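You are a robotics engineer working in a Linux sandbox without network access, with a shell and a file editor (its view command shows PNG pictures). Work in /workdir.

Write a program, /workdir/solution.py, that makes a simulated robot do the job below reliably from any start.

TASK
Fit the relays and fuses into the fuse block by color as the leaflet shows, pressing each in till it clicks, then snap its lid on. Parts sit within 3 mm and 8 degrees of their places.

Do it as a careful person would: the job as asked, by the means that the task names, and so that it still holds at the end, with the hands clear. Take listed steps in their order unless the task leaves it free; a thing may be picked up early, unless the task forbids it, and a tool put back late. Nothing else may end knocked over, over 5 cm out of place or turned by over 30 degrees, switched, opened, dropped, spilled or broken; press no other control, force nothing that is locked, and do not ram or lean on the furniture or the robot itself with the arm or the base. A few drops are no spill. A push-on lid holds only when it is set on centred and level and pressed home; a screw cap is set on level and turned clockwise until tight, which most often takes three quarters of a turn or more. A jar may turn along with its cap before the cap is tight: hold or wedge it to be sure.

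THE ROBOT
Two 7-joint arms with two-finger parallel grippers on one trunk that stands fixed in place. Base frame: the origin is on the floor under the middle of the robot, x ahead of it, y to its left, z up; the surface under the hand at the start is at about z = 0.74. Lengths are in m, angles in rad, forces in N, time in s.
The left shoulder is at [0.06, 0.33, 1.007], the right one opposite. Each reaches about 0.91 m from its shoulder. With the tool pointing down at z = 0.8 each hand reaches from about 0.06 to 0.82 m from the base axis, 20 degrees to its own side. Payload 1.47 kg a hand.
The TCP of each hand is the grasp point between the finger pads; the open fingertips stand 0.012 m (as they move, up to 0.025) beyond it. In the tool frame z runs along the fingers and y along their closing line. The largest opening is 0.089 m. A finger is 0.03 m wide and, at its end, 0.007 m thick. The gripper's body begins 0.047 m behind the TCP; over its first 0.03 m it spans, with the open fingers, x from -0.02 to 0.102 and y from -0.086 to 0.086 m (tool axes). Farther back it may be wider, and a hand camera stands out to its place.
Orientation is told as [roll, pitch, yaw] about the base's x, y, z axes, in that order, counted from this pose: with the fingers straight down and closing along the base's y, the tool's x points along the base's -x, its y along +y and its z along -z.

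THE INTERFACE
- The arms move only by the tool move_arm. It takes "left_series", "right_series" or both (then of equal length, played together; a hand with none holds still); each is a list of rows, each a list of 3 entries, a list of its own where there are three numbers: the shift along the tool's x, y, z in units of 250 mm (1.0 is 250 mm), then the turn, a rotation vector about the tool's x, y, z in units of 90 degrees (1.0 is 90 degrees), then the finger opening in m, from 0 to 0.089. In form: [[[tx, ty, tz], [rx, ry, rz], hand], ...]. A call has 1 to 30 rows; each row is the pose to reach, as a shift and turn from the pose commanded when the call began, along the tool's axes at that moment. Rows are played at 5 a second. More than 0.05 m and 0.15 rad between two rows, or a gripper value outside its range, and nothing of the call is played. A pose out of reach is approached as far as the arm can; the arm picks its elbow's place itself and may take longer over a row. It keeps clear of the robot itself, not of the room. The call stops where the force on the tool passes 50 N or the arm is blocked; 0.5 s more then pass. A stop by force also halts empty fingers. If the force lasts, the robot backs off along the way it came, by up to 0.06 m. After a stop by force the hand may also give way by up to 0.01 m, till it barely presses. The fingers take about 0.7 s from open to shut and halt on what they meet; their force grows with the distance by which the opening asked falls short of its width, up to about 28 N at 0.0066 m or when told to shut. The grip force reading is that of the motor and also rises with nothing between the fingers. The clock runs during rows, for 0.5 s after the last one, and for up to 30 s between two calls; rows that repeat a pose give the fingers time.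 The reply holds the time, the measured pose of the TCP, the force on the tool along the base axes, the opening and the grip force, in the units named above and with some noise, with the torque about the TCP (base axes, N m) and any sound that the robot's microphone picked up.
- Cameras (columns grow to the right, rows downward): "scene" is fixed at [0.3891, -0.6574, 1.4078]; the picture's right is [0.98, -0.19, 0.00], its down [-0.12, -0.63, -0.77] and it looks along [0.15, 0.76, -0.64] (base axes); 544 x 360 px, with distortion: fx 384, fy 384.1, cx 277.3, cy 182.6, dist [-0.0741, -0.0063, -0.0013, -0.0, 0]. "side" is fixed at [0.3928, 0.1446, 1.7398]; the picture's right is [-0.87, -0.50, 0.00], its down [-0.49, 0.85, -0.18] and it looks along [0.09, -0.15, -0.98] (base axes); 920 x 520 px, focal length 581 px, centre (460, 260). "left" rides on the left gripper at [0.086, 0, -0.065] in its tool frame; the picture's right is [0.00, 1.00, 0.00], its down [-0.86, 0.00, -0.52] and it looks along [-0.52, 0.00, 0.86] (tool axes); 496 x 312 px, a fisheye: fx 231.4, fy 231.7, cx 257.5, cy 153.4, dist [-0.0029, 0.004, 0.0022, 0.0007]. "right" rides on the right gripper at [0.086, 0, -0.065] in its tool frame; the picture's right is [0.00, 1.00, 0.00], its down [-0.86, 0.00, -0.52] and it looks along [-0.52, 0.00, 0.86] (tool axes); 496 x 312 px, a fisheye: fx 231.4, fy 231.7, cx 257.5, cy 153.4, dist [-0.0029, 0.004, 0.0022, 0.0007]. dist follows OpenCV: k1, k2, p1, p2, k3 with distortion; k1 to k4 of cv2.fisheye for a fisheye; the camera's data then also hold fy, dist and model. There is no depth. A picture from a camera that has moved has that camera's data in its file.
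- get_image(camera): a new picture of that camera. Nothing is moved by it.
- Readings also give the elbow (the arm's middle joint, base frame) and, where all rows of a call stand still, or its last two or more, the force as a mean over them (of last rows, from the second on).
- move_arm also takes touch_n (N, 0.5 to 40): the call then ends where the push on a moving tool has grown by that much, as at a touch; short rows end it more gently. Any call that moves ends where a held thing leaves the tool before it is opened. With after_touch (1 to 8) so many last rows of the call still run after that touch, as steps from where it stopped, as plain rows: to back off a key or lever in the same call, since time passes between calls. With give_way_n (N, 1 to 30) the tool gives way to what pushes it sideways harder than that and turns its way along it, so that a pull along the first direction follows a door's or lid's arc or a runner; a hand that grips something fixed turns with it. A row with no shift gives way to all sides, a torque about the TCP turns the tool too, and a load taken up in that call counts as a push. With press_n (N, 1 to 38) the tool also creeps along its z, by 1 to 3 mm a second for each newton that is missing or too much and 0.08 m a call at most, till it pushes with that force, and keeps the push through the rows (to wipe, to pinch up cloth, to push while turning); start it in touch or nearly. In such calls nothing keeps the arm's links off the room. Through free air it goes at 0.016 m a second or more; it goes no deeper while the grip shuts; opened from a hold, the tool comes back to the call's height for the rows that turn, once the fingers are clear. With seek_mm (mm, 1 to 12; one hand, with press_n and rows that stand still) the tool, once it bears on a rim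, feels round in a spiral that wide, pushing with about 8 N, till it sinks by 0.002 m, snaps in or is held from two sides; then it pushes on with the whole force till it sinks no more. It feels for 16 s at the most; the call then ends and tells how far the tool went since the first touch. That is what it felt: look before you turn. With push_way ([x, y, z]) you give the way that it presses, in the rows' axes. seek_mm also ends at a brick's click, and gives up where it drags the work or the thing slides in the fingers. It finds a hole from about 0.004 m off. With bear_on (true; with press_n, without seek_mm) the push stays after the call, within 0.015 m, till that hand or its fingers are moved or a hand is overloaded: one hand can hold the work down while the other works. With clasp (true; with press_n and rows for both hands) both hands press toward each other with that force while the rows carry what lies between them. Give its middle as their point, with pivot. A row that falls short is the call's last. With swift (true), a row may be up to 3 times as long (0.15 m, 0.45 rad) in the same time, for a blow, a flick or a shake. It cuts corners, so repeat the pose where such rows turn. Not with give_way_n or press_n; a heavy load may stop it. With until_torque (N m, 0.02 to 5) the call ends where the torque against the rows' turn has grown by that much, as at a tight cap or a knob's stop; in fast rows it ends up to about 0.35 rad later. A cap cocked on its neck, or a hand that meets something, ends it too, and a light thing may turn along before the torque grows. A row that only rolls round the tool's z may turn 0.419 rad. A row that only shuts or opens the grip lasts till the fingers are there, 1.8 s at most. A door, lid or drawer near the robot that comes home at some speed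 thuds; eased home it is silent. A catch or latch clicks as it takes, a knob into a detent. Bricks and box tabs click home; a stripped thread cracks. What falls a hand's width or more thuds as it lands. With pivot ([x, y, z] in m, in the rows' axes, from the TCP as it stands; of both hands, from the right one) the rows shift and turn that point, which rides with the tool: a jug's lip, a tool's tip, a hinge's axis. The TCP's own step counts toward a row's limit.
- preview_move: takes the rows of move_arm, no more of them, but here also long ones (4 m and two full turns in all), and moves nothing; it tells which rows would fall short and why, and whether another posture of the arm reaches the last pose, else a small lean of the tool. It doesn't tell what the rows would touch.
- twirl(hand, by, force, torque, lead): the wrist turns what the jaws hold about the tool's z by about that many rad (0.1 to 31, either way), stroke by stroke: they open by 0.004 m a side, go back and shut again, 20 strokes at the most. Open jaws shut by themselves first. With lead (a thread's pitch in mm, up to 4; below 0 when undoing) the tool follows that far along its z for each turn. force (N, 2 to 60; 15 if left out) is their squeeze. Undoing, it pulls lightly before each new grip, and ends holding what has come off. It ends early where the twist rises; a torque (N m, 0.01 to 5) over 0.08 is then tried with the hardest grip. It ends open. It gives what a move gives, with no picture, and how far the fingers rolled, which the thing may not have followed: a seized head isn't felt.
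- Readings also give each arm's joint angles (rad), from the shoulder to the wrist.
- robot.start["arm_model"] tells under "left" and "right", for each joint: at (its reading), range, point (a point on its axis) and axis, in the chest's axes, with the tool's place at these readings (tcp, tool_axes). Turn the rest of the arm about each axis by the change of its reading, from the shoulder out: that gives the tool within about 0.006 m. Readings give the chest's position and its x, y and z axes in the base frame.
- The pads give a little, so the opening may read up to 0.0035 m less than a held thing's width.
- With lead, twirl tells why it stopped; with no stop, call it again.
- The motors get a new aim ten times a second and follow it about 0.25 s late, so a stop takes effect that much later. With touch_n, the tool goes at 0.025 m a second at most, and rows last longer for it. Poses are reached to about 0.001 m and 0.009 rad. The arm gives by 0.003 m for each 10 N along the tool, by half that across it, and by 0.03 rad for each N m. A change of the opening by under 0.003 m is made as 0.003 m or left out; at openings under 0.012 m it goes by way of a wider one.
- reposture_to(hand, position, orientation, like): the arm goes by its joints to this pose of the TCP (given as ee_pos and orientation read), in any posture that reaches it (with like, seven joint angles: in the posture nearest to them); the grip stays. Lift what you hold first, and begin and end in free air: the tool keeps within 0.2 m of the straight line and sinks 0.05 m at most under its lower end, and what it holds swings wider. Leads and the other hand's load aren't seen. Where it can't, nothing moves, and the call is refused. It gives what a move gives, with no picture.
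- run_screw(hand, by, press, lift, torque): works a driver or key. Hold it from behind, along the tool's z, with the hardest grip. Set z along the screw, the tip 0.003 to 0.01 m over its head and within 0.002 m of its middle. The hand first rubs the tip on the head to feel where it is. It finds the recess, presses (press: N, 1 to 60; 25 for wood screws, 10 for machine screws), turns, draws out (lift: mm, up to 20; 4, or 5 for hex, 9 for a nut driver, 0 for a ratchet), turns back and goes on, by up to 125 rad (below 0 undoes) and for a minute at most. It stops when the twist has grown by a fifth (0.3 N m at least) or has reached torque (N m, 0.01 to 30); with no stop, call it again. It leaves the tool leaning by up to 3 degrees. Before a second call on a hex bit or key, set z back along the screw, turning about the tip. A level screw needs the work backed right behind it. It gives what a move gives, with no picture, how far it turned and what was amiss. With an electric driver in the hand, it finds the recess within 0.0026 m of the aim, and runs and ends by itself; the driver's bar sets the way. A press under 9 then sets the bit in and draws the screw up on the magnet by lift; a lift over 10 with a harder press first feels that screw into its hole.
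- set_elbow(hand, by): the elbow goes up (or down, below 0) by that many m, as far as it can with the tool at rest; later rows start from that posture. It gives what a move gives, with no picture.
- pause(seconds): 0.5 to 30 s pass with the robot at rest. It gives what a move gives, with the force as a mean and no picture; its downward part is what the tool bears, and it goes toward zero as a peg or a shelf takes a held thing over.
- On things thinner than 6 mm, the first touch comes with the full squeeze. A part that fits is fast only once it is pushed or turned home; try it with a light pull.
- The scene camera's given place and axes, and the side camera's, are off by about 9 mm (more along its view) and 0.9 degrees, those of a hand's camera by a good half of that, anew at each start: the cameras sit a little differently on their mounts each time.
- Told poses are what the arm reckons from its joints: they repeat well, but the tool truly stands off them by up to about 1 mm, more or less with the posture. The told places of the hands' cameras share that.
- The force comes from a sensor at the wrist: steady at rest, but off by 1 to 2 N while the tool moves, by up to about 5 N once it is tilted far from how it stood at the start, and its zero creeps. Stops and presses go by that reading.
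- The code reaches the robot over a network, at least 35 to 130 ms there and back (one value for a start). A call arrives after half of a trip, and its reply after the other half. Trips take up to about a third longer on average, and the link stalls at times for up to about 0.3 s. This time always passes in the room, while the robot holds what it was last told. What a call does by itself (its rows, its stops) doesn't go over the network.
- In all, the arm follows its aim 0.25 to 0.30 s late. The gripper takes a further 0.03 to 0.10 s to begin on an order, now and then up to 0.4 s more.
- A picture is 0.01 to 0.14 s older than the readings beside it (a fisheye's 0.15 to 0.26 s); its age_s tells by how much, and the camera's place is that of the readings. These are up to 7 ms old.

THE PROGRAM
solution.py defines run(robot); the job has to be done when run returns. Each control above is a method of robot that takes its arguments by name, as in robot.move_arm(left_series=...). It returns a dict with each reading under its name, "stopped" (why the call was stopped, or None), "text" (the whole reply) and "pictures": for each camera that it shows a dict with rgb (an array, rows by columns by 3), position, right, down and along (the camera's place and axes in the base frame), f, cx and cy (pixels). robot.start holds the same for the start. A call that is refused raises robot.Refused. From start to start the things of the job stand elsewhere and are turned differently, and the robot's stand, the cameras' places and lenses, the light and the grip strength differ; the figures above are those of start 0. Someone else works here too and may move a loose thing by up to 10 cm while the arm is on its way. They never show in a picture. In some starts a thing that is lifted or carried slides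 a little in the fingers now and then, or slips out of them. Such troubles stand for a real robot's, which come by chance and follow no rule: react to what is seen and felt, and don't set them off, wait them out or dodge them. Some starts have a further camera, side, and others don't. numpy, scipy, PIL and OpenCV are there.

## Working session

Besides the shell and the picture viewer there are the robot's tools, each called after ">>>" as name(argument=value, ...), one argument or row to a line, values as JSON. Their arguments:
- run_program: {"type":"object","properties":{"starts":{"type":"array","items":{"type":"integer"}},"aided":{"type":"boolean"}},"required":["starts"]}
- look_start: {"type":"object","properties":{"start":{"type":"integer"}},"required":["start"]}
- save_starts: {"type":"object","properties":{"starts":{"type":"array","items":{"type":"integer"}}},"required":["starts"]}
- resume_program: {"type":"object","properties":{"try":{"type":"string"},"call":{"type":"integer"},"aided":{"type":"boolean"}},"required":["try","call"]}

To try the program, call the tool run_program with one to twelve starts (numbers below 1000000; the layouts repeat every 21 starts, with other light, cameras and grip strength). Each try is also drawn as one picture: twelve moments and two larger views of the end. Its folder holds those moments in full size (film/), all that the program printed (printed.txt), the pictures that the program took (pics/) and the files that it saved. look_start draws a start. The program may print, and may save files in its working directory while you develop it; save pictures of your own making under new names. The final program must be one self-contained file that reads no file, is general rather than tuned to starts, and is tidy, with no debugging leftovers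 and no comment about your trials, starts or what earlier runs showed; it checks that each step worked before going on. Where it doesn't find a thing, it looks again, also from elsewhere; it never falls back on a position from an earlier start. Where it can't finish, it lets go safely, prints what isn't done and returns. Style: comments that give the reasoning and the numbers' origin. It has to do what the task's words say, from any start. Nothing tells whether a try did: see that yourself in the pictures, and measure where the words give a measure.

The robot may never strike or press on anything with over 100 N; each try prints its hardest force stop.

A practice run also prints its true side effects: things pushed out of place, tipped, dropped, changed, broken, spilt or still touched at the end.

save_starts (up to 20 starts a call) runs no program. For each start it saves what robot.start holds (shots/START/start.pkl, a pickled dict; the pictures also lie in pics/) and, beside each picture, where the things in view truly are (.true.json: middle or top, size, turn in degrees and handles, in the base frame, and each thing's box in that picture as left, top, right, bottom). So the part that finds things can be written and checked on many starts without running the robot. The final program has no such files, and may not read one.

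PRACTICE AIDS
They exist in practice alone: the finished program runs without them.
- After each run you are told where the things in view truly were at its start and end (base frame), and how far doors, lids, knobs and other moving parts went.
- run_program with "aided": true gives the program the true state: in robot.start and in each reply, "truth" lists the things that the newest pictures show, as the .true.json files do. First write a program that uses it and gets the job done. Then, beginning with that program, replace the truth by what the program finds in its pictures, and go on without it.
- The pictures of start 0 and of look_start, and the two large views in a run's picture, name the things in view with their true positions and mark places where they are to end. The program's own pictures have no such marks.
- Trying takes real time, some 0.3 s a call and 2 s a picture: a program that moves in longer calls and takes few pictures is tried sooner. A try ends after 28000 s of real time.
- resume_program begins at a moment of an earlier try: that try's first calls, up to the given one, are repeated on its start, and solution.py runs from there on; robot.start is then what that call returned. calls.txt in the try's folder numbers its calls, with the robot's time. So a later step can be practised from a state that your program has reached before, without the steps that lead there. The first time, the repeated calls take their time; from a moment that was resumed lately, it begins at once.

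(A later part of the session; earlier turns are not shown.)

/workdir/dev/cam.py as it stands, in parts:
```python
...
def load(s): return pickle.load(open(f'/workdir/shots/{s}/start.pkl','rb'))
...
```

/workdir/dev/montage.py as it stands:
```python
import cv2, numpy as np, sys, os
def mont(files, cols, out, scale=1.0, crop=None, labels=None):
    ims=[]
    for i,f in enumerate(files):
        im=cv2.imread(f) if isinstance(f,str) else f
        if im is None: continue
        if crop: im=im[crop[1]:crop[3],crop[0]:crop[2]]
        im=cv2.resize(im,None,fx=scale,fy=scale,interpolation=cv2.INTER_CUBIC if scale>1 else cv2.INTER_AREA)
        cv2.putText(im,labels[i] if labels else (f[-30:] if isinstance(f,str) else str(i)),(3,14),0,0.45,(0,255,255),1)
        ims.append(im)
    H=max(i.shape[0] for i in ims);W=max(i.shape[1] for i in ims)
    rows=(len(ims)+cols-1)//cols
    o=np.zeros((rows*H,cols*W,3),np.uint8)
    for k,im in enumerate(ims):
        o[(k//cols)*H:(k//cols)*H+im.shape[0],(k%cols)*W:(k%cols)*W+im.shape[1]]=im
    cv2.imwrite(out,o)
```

View /workdir/view/a.png

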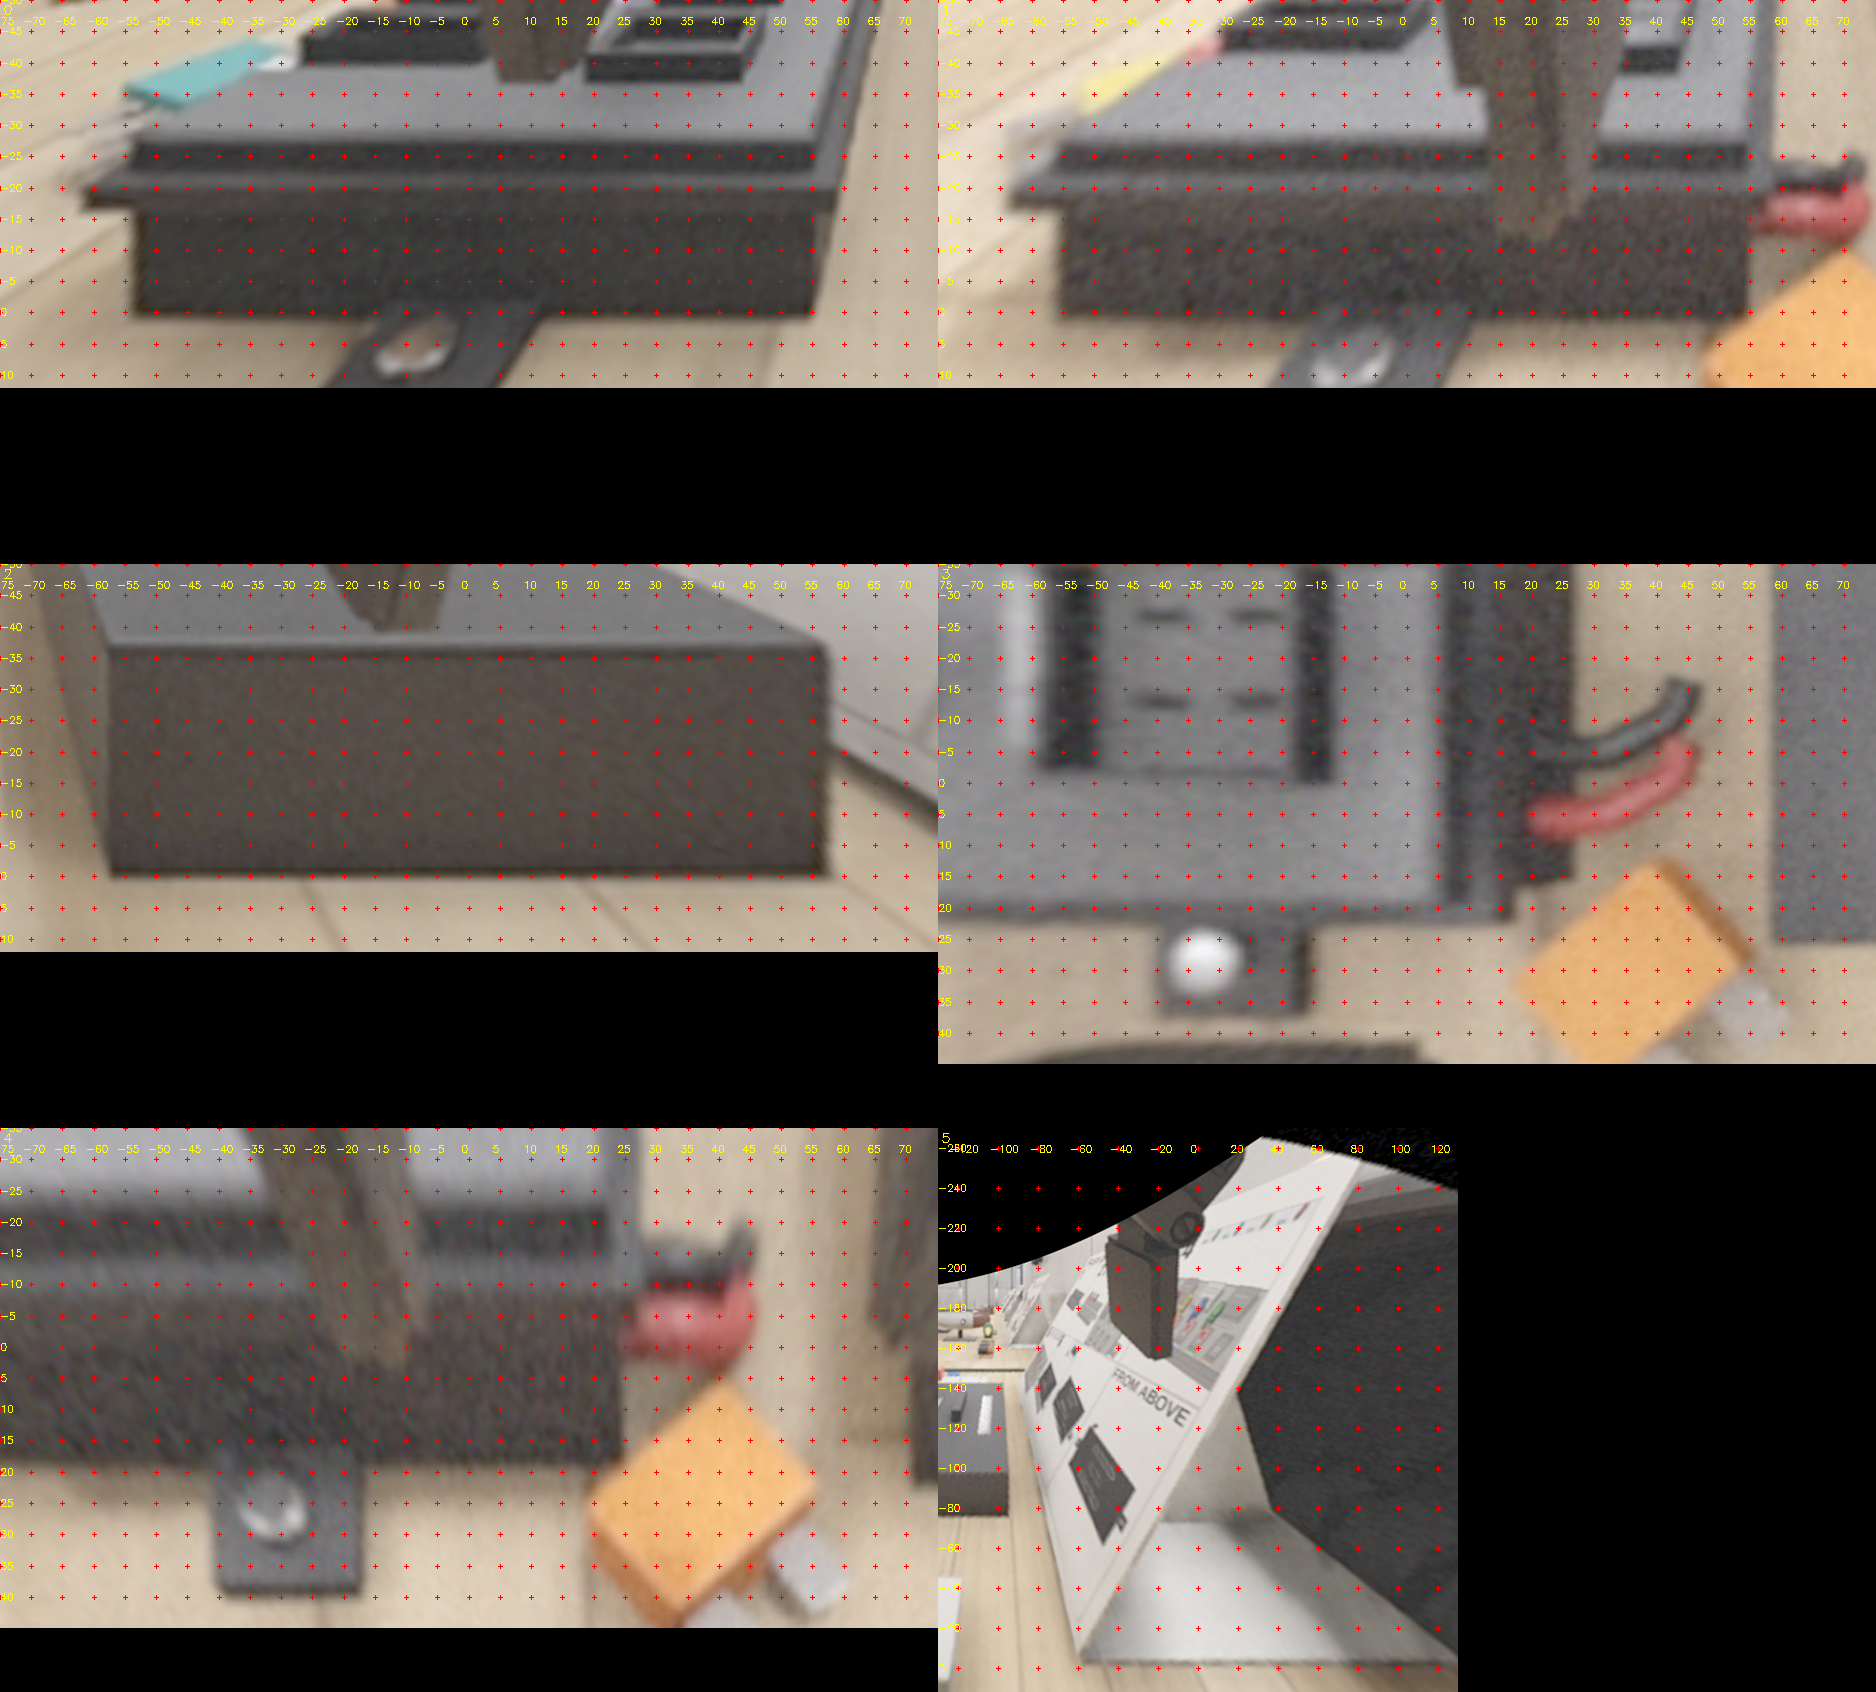

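```bash
cd /workdir; mkdir -p src; cat > src/a_geometry.py <<'E'
import itertools
import re

import cv2
import numpy as np
from scipy.optimize import least_squares
from scipy.spatial.transform import Rotation

MM = 1e-3
HANDS = ("left", "right")
SIDE = {"left": 1.0, "right": -1.0}
OTHER = {"left": "right", "right": "left"}
EX, EY, EZ = np.eye(3)


# ---------------------------------------------------------------- geometry
# A pose is a 4 x 4 matrix; most helpers also take stacks of them.

def pose(p=(0, 0, 0), R=None):
    p = np.asarray(p, float)
    R = np.eye(3) if R is None else np.asarray(R, float)
    T = np.zeros(np.broadcast_shapes(p.shape[:-1], R.shape[:-2]) + (4, 4))
    T[..., :3, :3], T[..., :3, 3], T[..., 3, 3] = R, p, 1
    return T


def turn(vector):
    return Rotation.from_rotvec(vector).as_matrix()


def yawed(angle):
    return turn(np.multiply.outer(angle, EZ))


def unit(v):
    return v / np.maximum(np.linalg.norm(v, axis=-1, keepdims=True), 1e-12)


def inv(T):
    return np.linalg.inv(T)


def apply(T, points):
    return points @ np.swapaxes(T[..., :3, :3], -1, -2) + T[..., None, :3, 3]


def moved(T, shift):
    """T shifted along the base's axes."""
    return pose(shift) @ T


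def stepped(T, step):
    """T shifted and turned along its own axes by six numbers."""
    step = np.asarray(step, float)
    return T @ pose(step[..., :3], turn(step[..., 3:]))


def apart(A, B):
    """Distance and angle between two poses."""
    return (np.linalg.norm(A[:3, 3] - B[:3, 3]),
            Rotation.from_matrix(A[:3, :3].T @ B[:3, :3]).magnitude())


def heading(v):
    return np.arctan2(v[1], v[0])


def wrapped(angle):
    return (angle + np.pi) % (2 * np.pi) - np.pi


def box(x, y, z):
    """A box (pose, half sizes) from its ranges in mm."""
    span = np.sort(np.array([x, y, z], float), 1) * MM
    return pose(span.mean(1)), (span[:, 1] - span[:, 0]) / 2


def placed(T, boxes):
    return [(T @ B, half) for B, half in boxes]


CORNERS = np.array(list(itertools.product((-1, 1), repeat=3)), float)


def corners(b):
    return apply(b[0], CORNERS * b[1])


def gaps(A, B):
    """Clearance between each box of A and each of B (below 0: they overlap).

    It is the widest gap along the 15 separating axes, which never overstates the distance.
    The poses of A may be stacks.
    """
    Ta, Tb = np.stack([T for T, _ in A], -3)[..., :, None, :, :], np.stack([T for T, _ in B])
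    ha, hb = np.stack([h for _, h in A])[:, None], np.stack([h for _, h in B])
    back = np.swapaxes(Ta[..., :3, :3], -1, -2)
    R = back @ Tb[:, :3, :3]
    t = (back @ (Tb[:, :3, 3] - Ta[..., :3, 3])[..., None])[..., 0]
    S = np.abs(R)
    best = np.maximum((np.abs(t) - ha - (S * hb[:, None]).sum(-1)).max(-1),
                      (np.abs((t[..., None] * R).sum(-2)) - hb - (S * ha[..., None]).sum(-2)).max(-1))
    for i, j in itertools.product(range(3), repeat=2):
        k, l, m, n = (i + 1) % 3, (i + 2) % 3, (j + 1) % 3, (j + 2) % 3
        gap = (np.abs(t[..., l] * R[..., k, j] - t[..., k] * R[..., l, j])
               - ha[..., k] * S[..., l, j] - ha[..., l] * S[..., k, j]
               - hb[..., m] * S[..., i, n] - hb[..., n] * S[..., i, m])
        length = np.sqrt(np.maximum(1 - R[..., i, j] ** 2, 0))
        best = np.maximum(best, np.where(length > 0.01, gap / np.maximum(length, 0.01), -1))
    return best


def first_hit(origin, rays, boxes):
    """For each ray: how many of its lengths away it first meets a box, and which (-1: none)."""
    reach, which = np.full(rays.shape[:-1], np.inf), np.full(rays.shape[:-1], -1)
    for k, (T, half) in enumerate(boxes):
        o, d = (origin - T[:3, 3]) @ T[:3, :3], rays @ T[:3, :3]
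        d = np.where(np.abs(d) < 1e-9, 1e-9, d)
        mid, span = -o / d, half / np.abs(d)
        near, far = (mid - span).max(-1), (mid + span).min(-1)
        hit = (near < far) & (near > 0) & (near < reach)
        reach, which = np.where(hit, near, reach), np.where(hit, k, which)
    return reach, which

E
python3 - <<'E'
import sys; sys.path.insert(0,'/workdir/dev'); sys.path.insert(0,'/workdir/src')
import os; os.chdir('/workdir')
from a_geometry import *
import pickle
from montage import mont
R0=np.diag([-1.,1,-1])
for h in HANDS:
    M=[]
    for s in range(40):
        d=pickle.load(open(f'shots/{s}/start.pkl','rb')); p=d['pictures'][h]
        T=pose(d[h+'_ee_pos'],Rotation.from_euler('xyz',d[h+'_orientation']).as_matrix()@R0)
        M.append(inv(T)@pose(p['position'],np.stack([p['right'],p['down'],p['along']],1)))
    print(np.round(np.mean(M,0)[:3],5),np.round(np.std(M,0)[:3],5))
ims=[pickle.load(open(f'shots/{s}/start.pkl','rb'))['pictures'][h]['rgb'][...,::-1].copy() for s in range(1,19) for h in HANDS]
mont(ims,6,'view/a.png',0.62)
E
```

```text
[[-2.4000e-04 -8.5594e-01 -5.1709e-01  8.5310e-02]
 [ 1.0000e+00 -2.6000e-04 -3.0000e-05 -7.4000e-04]
 [-9.0000e-05 -5.1709e-01  8.5594e-01 -6.4670e-02]] [[0.00101 0.00058 0.00095 0.00016]
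 [0.      0.00104 0.00098 0.00017]
 [0.00101 0.00095 0.00058 0.00017]]
[[-2.3000e-04 -8.5590e-01 -5.1712e-01  8.7260e-02]
 [ 1.0000e+00 -2.5000e-04 -3.0000e-05 -9.3000e-04]
 [-1.0000e-04 -5.1711e-01  8.5591e-01 -6.4640e-02]] [[1.07e-03 5.60e-04 9.30e-04 4.40e-04]
 [1.00e-05 1.12e-03 9.50e-04 1.50e-04]
 [1.02e-03 9.30e-04 5.50e-04 3.80e-04]]
```

View /workdir/view/a.png

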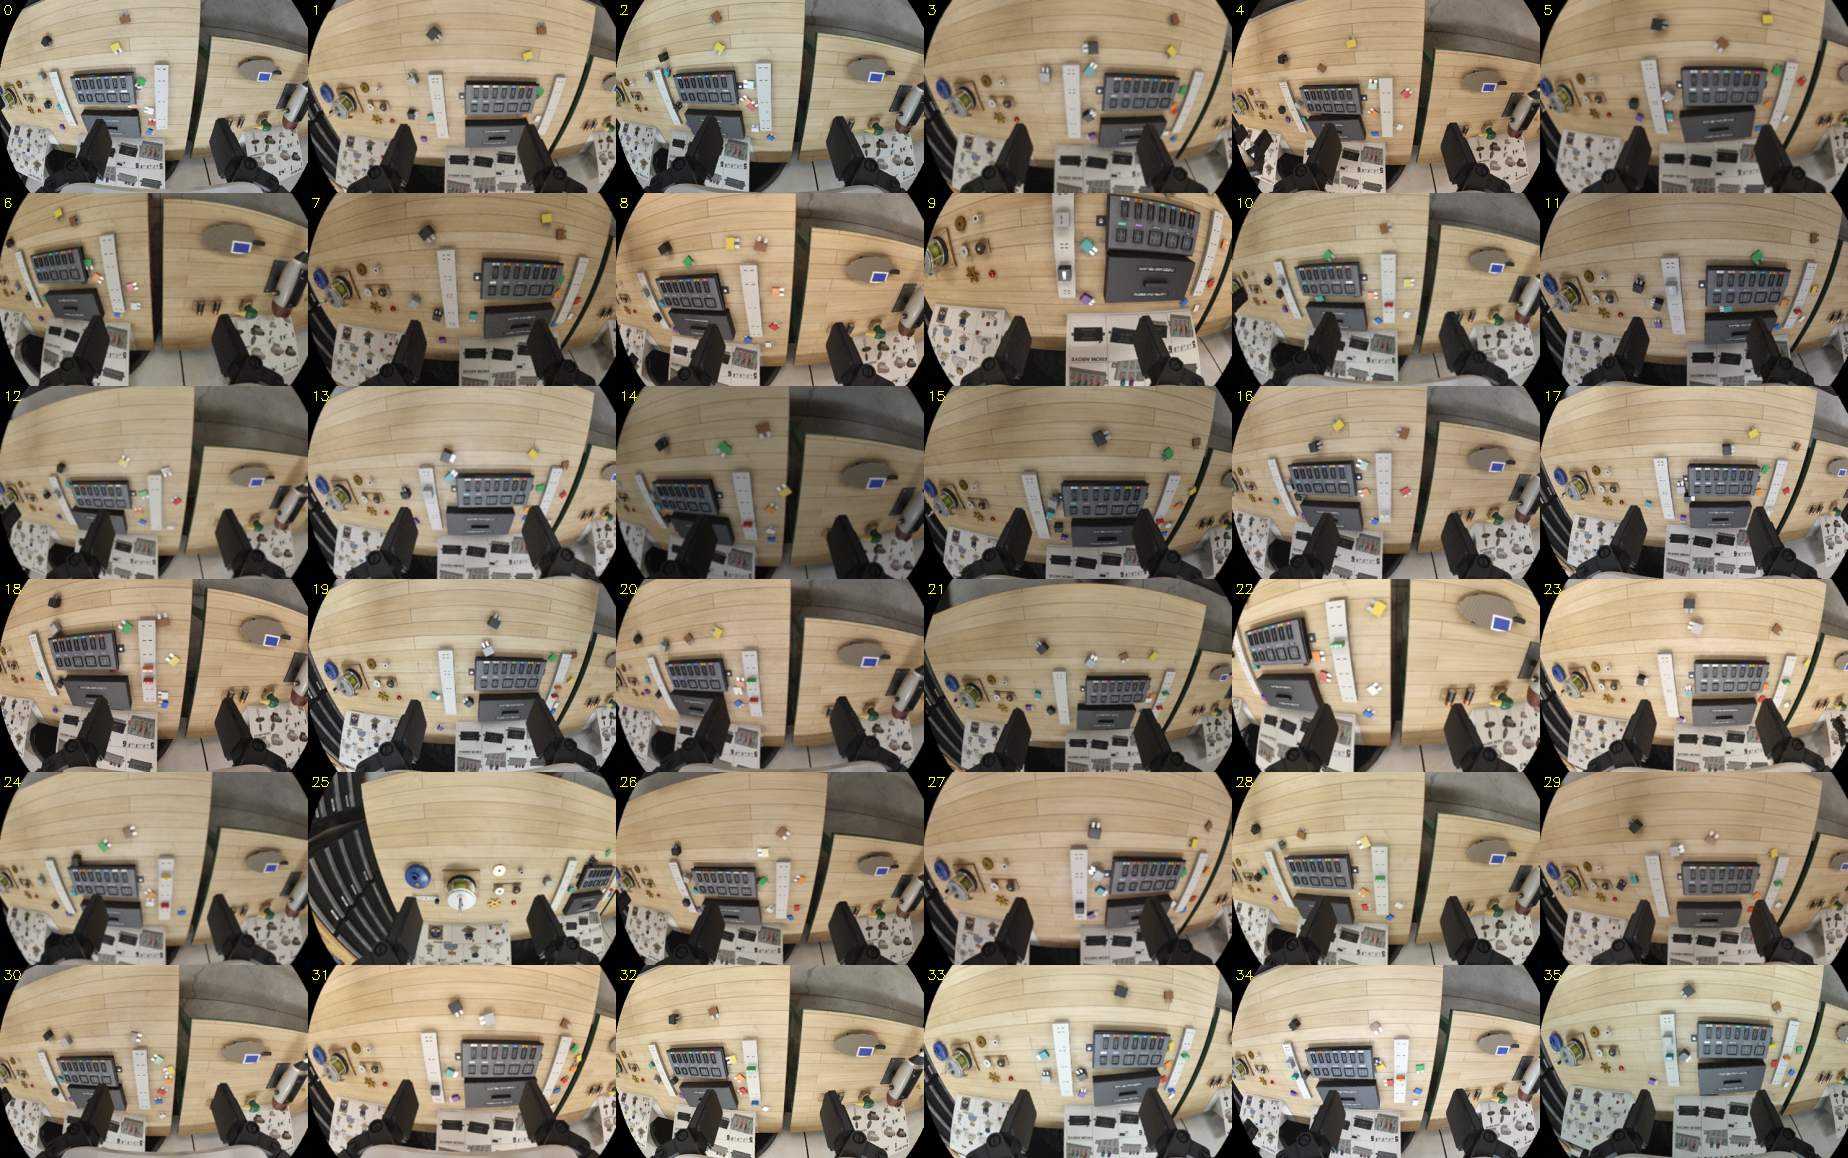

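```bash
cd /workdir; python3 - <<'E'
import sys; sys.path.insert(0,'/workdir/dev'); sys.path.insert(0,'/workdir/src')
from a_geometry import *
import pickle
R0=np.diag([-1.,1,-1])
for s in pickle.load(open('runs/005_start0/shots.pkl','rb'))[:28:2]:
    h=s['cam']; d=s['state']; p=s['pictures'][h]
    T=pose(d[h+'_ee_pos'],Rotation.from_euler('xyz',d[h+'_orientation']).as_matrix()@R0)
    M=inv(T)@pose(p['position'],np.stack([p['right'],p['down'],p['along']],1))
    print(h,d[h+'_orientation'],np.round(M[:3,3]*1e3,1),np.round(M[:3,2],4))
for s in range(0,40,4):
    d=pickle.load(open(f'shots/{s}/start.pkl','rb')); o=[]
    for h in HANDS:
        p=d['pictures'][h];T=pose(d[h+'_ee_pos'],Rotation.from_euler('xyz',d[h+'_orientation']).as_matrix()@R0)
        o.append(np.round((inv(T)@pose(p['position']))[:3,3]*1e3,1))
    print(s,*o,p['f'],p['cx'],p['dist'])
E
```

```text
right [0.002, -0.001, -0.002] [ 87.4  -0.9 -64.8] [-0.519   0.002   0.8547]
right [0.005, -0.435, -0.005] [ 87.1  -0.9 -64.8] [-0.5176  0.0013  0.8556]
right [-0.002, -0.003, -1.571] [ 87.3  -1.1 -64.2] [-0.516   0.002   0.8565]
right [-0.004, 0.0, -2.361] [ 87.3  -0.6 -64.8] [-5.151e-01 -2.000e-04  8.571e-01]
right [-0.002, 0.436, -3.122] [ 87.4  -0.9 -64.9] [-0.5158 -0.0012  0.8567]
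right [-0.004, 0.0, 1.569] [ 87.3  -1.  -64.7] [-5.189e-01  6.000e-04  8.548e-01]
right [0.002, 0.002, -1.576] [ 87.2  -0.7 -64.5] [-5.164e-01  7.000e-04  8.564e-01]
left [-0.002, -0.002, 0.002] [ 85.4  -0.8 -65.1] [-0.5172  0.002   0.8559]
left [-0.005, -0.433, 0.003] [ 85.7  -0.9 -64.7] [-0.5177  0.0021  0.8555]
left [0.004, -0.002, 1.569] [ 85.4  -0.7 -64.8] [-0.5188 -0.0014  0.8549]
left [-0.002, 0.001, 2.358] [ 85.1  -0.7 -64.8] [-0.5166 -0.0016  0.8562]
left [0.002, 0.429, 3.126] [ 85.4  -0.7 -64.8] [-0.5163 -0.0018  0.8565]
left [0.002, 0.002, -1.574] [ 85.3  -0.4 -64.9] [-0.5165  0.001   0.8564]
left [-0.002, 0.002, 1.569] [ 85.6  -1.1 -64.7] [-5.191e-01  7.000e-04  8.548e-01]
0 [ 85.2  -0.5 -64.9] [ 87.2  -0.9 -64.6] 231.4 257.5 [-0.0029  0.004   0.0022  0.0007]
4 [ 85.2  -0.7 -64.7] [ 87.4  -0.9 -64.7] 231.4 257.5 [-0.0029  0.004   0.0022  0.0007]
8 [ 85.3  -0.7 -64.4] [ 87.6  -1.1 -64.8] 231.4 257.5 [-0.0029  0.004   0.0022  0.0007]
12 [ 85.3  -0.8 -64.8] [ 87.4  -0.9 -64.8] 231.4 257.5 [-0.0029  0.004   0.0022  0.0007]
16 [ 85.3  -0.4 -64.6] [ 89.6  -1.1 -63.3] 231.4 257.5 [-0.0029  0.004   0.0022  0.0007]
20 [ 85.5  -0.7 -64.7] [ 87.2  -0.6 -64.6] 231.4 257.5 [-0.0029  0.004   0.0022  0.0007]
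24 [ 84.8  -0.7 -64. ] [ 87.2  -1.1 -64.7] 231.4 257.5 [-0.0029  0.004   0.0022  0.0007]
28 [ 85.3  -0.9 -64.8] [ 87.1  -1.  -64.8] 231.4 257.5 [-0.0029  0.004   0.0022  0.0007]
32 [ 85.3  -1.  -64.7] [ 87.   -0.8 -64.9] 231.4 257.5 [-0.0029  0.004   0.0022  0.0007]
36 [ 85.2  -0.4 -64.7] [ 87.3  -0.8 -64.4] 231.4 257.5 [-0.0029  0.004   0.0022  0.0007]
```

```bash
cd /workdir; ls -la . src dev view runs | head -150; cat src/a_geometry.py
```

```text
.:
total 44
drwxr-xr-x  9 agent agent 4096 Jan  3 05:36 .
drwxr-xr-x 22 root  root  4096 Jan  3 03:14 ..
drwxr-xr-x  2 agent agent 4096 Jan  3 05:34 dev
drwxr-xr-x  2 agent agent 4096 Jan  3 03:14 pics
drwxr-xr-x  9 agent agent 4096 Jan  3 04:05 runs
drwxr-xr-x 42 agent agent 4096 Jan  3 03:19 shots
-rw-r--r--  1 agent agent 4911 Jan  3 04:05 solution.py
drwxr-xr-x  2 agent agent 4096 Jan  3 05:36 src
drwxr-xr-x  3 agent agent 4096 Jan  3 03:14 start0
drwxr-xr-x  2 agent agent 4096 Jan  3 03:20 view

dev:
total 40
drwxr-xr-x 2 agent agent 4096 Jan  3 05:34 .
drwxr-xr-x 9 agent agent 4096 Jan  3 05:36 ..
-rw-r--r-- 1 agent agent 2981 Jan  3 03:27 ba.py
-rw-r--r-- 1 agent agent 3122 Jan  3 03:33 base.py
-rw-r--r-- 1 agent agent 1226 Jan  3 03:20 cam.py
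-rw-r--r-- 1 agent agent  293 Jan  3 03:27 he0.pkl
-rw-r--r-- 1 agent agent 1061 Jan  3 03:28 meas.py
-rw-r--r-- 1 agent agent 1523 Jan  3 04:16 meas2.py
-rw-r--r-- 1 agent agent  703 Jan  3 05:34 meas3.py
-rw-r--r-- 1 agent agent  815 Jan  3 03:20 montage.py

runs:
total 36
drwxr-xr-x 9 agent agent 4096 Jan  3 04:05 .
drwxr-xr-x 9 agent agent 4096 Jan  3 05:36 ..
drwxr-xr-x 4 agent agent 4096 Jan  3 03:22 003_start0
drwxr-xr-x 4 agent agent 4096 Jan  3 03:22 004_start0
drwxr-xr-x 4 agent agent 4096 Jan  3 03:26 005_start0
drwxr-xr-x 4 agent agent 4096 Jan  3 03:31 006_start0
drwxr-xr-x 4 agent agent 4096 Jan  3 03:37 007_start0
drwxr-xr-x 4 agent agent 4096 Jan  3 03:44 008_start0
drwxr-xr-x 4 agent agent 4096 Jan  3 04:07 009_start0

src:
total 12
drwxr-xr-x 2 agent agent 4096 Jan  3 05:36 .
drwxr-xr-x 9 agent agent 4096 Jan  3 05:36 ..
-rw-r--r-- 1 agent agent 3944 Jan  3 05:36 a_geometry.py

view:
total 21204
drwxr-xr-x 2 agent agent    4096 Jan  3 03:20 .
drwxr-xr-x 9 agent agent    4096 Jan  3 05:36 ..
-rw-r--r-- 1 agent agent 3655440 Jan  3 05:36 a.png
-rw-r--r-- 1 agent agent 4029402 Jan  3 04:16 b.png
-rw-r--r-- 1 agent agent 4061741 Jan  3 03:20 c.png
-rw-r--r-- 1 agent agent 5062999 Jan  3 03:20 o0.png
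-rw-r--r-- 1 agent agent 4886232 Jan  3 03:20 o1.png
import itertools
import re

import cv2
import numpy as np
from scipy.optimize import least_squares
from scipy.spatial.transform import Rotation

MM = 1e-3
HANDS = ("left", "right")
SIDE = {"left": 1.0, "right": -1.0}
OTHER = {"left": "right", "right": "left"}
EX, EY, EZ = np.eye(3)


# ---------------------------------------------------------------- geometry
# A pose is a 4 x 4 matrix; most helpers also take stacks of them.

def pose(p=(0, 0, 0), R=None):
    p = np.asarray(p, float)
    R = np.eye(3) if R is None else np.asarray(R, float)
    T = np.zeros(np.broadcast_shapes(p.shape[:-1], R.shape[:-2]) + (4, 4))
    T[..., :3, :3], T[..., :3, 3], T[..., 3, 3] = R, p, 1
    return T


def turn(vector):
    return Rotation.from_rotvec(vector).as_matrix()


def yawed(angle):
    return turn(np.multiply.outer(angle, EZ))


def unit(v):
    return v / np.maximum(np.linalg.norm(v, axis=-1, keepdims=True), 1e-12)


def inv(T):
    return np.linalg.inv(T)


def apply(T, points):
    return points @ np.swapaxes(T[..., :3, :3], -1, -2) + T[..., None, :3, 3]


def moved(T, shift):
    """T shifted along the base's axes."""
    return pose(shift) @ T


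def stepped(T, step):
    """T shifted and turned along its own axes by six numbers."""
    step = np.asarray(step, float)
    return T @ pose(step[..., :3], turn(step[..., 3:]))


def apart(A, B):
    """Distance and angle between two poses."""
    return (np.linalg.norm(A[:3, 3] - B[:3, 3]),
            Rotation.from_matrix(A[:3, :3].T @ B[:3, :3]).magnitude())


def heading(v):
    return np.arctan2(v[1], v[0])


def wrapped(angle):
    return (angle + np.pi) % (2 * np.pi) - np.pi


def box(x, y, z):
    """A box (pose, half sizes) from its ranges in mm."""
    span = np.sort(np.array([x, y, z], float), 1) * MM
    return pose(span.mean(1)), (span[:, 1] - span[:, 0]) / 2


def placed(T, boxes):
    return [(T @ B, half) for B, half in boxes]


CORNERS = np.array(list(itertools.product((-1, 1), repeat=3)), float)


def corners(b):
    return apply(b[0], CORNERS * b[1])


def gaps(A, B):
    """Clearance between each box of A and each of B (below 0: they overlap).

    It is the widest gap along the 15 separating axes, which never overstates the distance.
    The poses of A may be stacks.
    """
    Ta, Tb = np.stack([T for T, _ in A], -3)[..., :, None, :, :], np.stack([T for T, _ in B])
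    ha, hb = np.stack([h for _, h in A])[:, None], np.stack([h for _, h in B])
    back = np.swapaxes(Ta[..., :3, :3], -1, -2)
    R = back @ Tb[:, :3, :3]
    t = (back @ (Tb[:, :3, 3] - Ta[..., :3, 3])[..., None])[..., 0]
    S = np.abs(R)
    best = np.maximum((np.abs(t) - ha - (S * hb[:, None]).sum(-1)).max(-1),
                      (np.abs((t[..., None] * R).sum(-2)) - hb - (S * ha[..., None]).sum(-2)).max(-1))
    for i, j in itertools.product(range(3), repeat=2):
        k, l, m, n = (i + 1) % 3, (i + 2) % 3, (j + 1) % 3, (j + 2) % 3
        gap = (np.abs(t[..., l] * R[..., k, j] - t[..., k] * R[..., l, j])
               - ha[..., k] * S[..., l, j] - ha[..., l] * S[..., k, j]
               - hb[..., m] * S[..., i, n] - hb[..., n] * S[..., i, m])
        length = np.sqrt(np.maximum(1 - R[..., i, j] ** 2, 0))
        best = np.maximum(best, np.where(length > 0.01, gap / np.maximum(length, 0.01), -1))
    return best


def first_hit(origin, rays, boxes):
    """For each ray: how many of its lengths away it first meets a box, and which (-1: none)."""
    reach, which = np.full(rays.shape[:-1], np.inf), np.full(rays.shape[:-1], -1)
    for k, (T, half) in enumerate(boxes):
        o, d = (origin - T[:3, 3]) @ T[:3, :3], rays @ T[:3, :3]
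        d = np.where(np.abs(d) < 1e-9, 1e-9, d)
        mid, span = -o / d, half / np.abs(d)
        near, far = (mid - span).max(-1), (mid + span).min(-1)
        hit = (near < far) & (near > 0) & (near < reach)
        reach, which = np.where(hit, near, reach), np.where(hit, k, which)
    return reach, which
```

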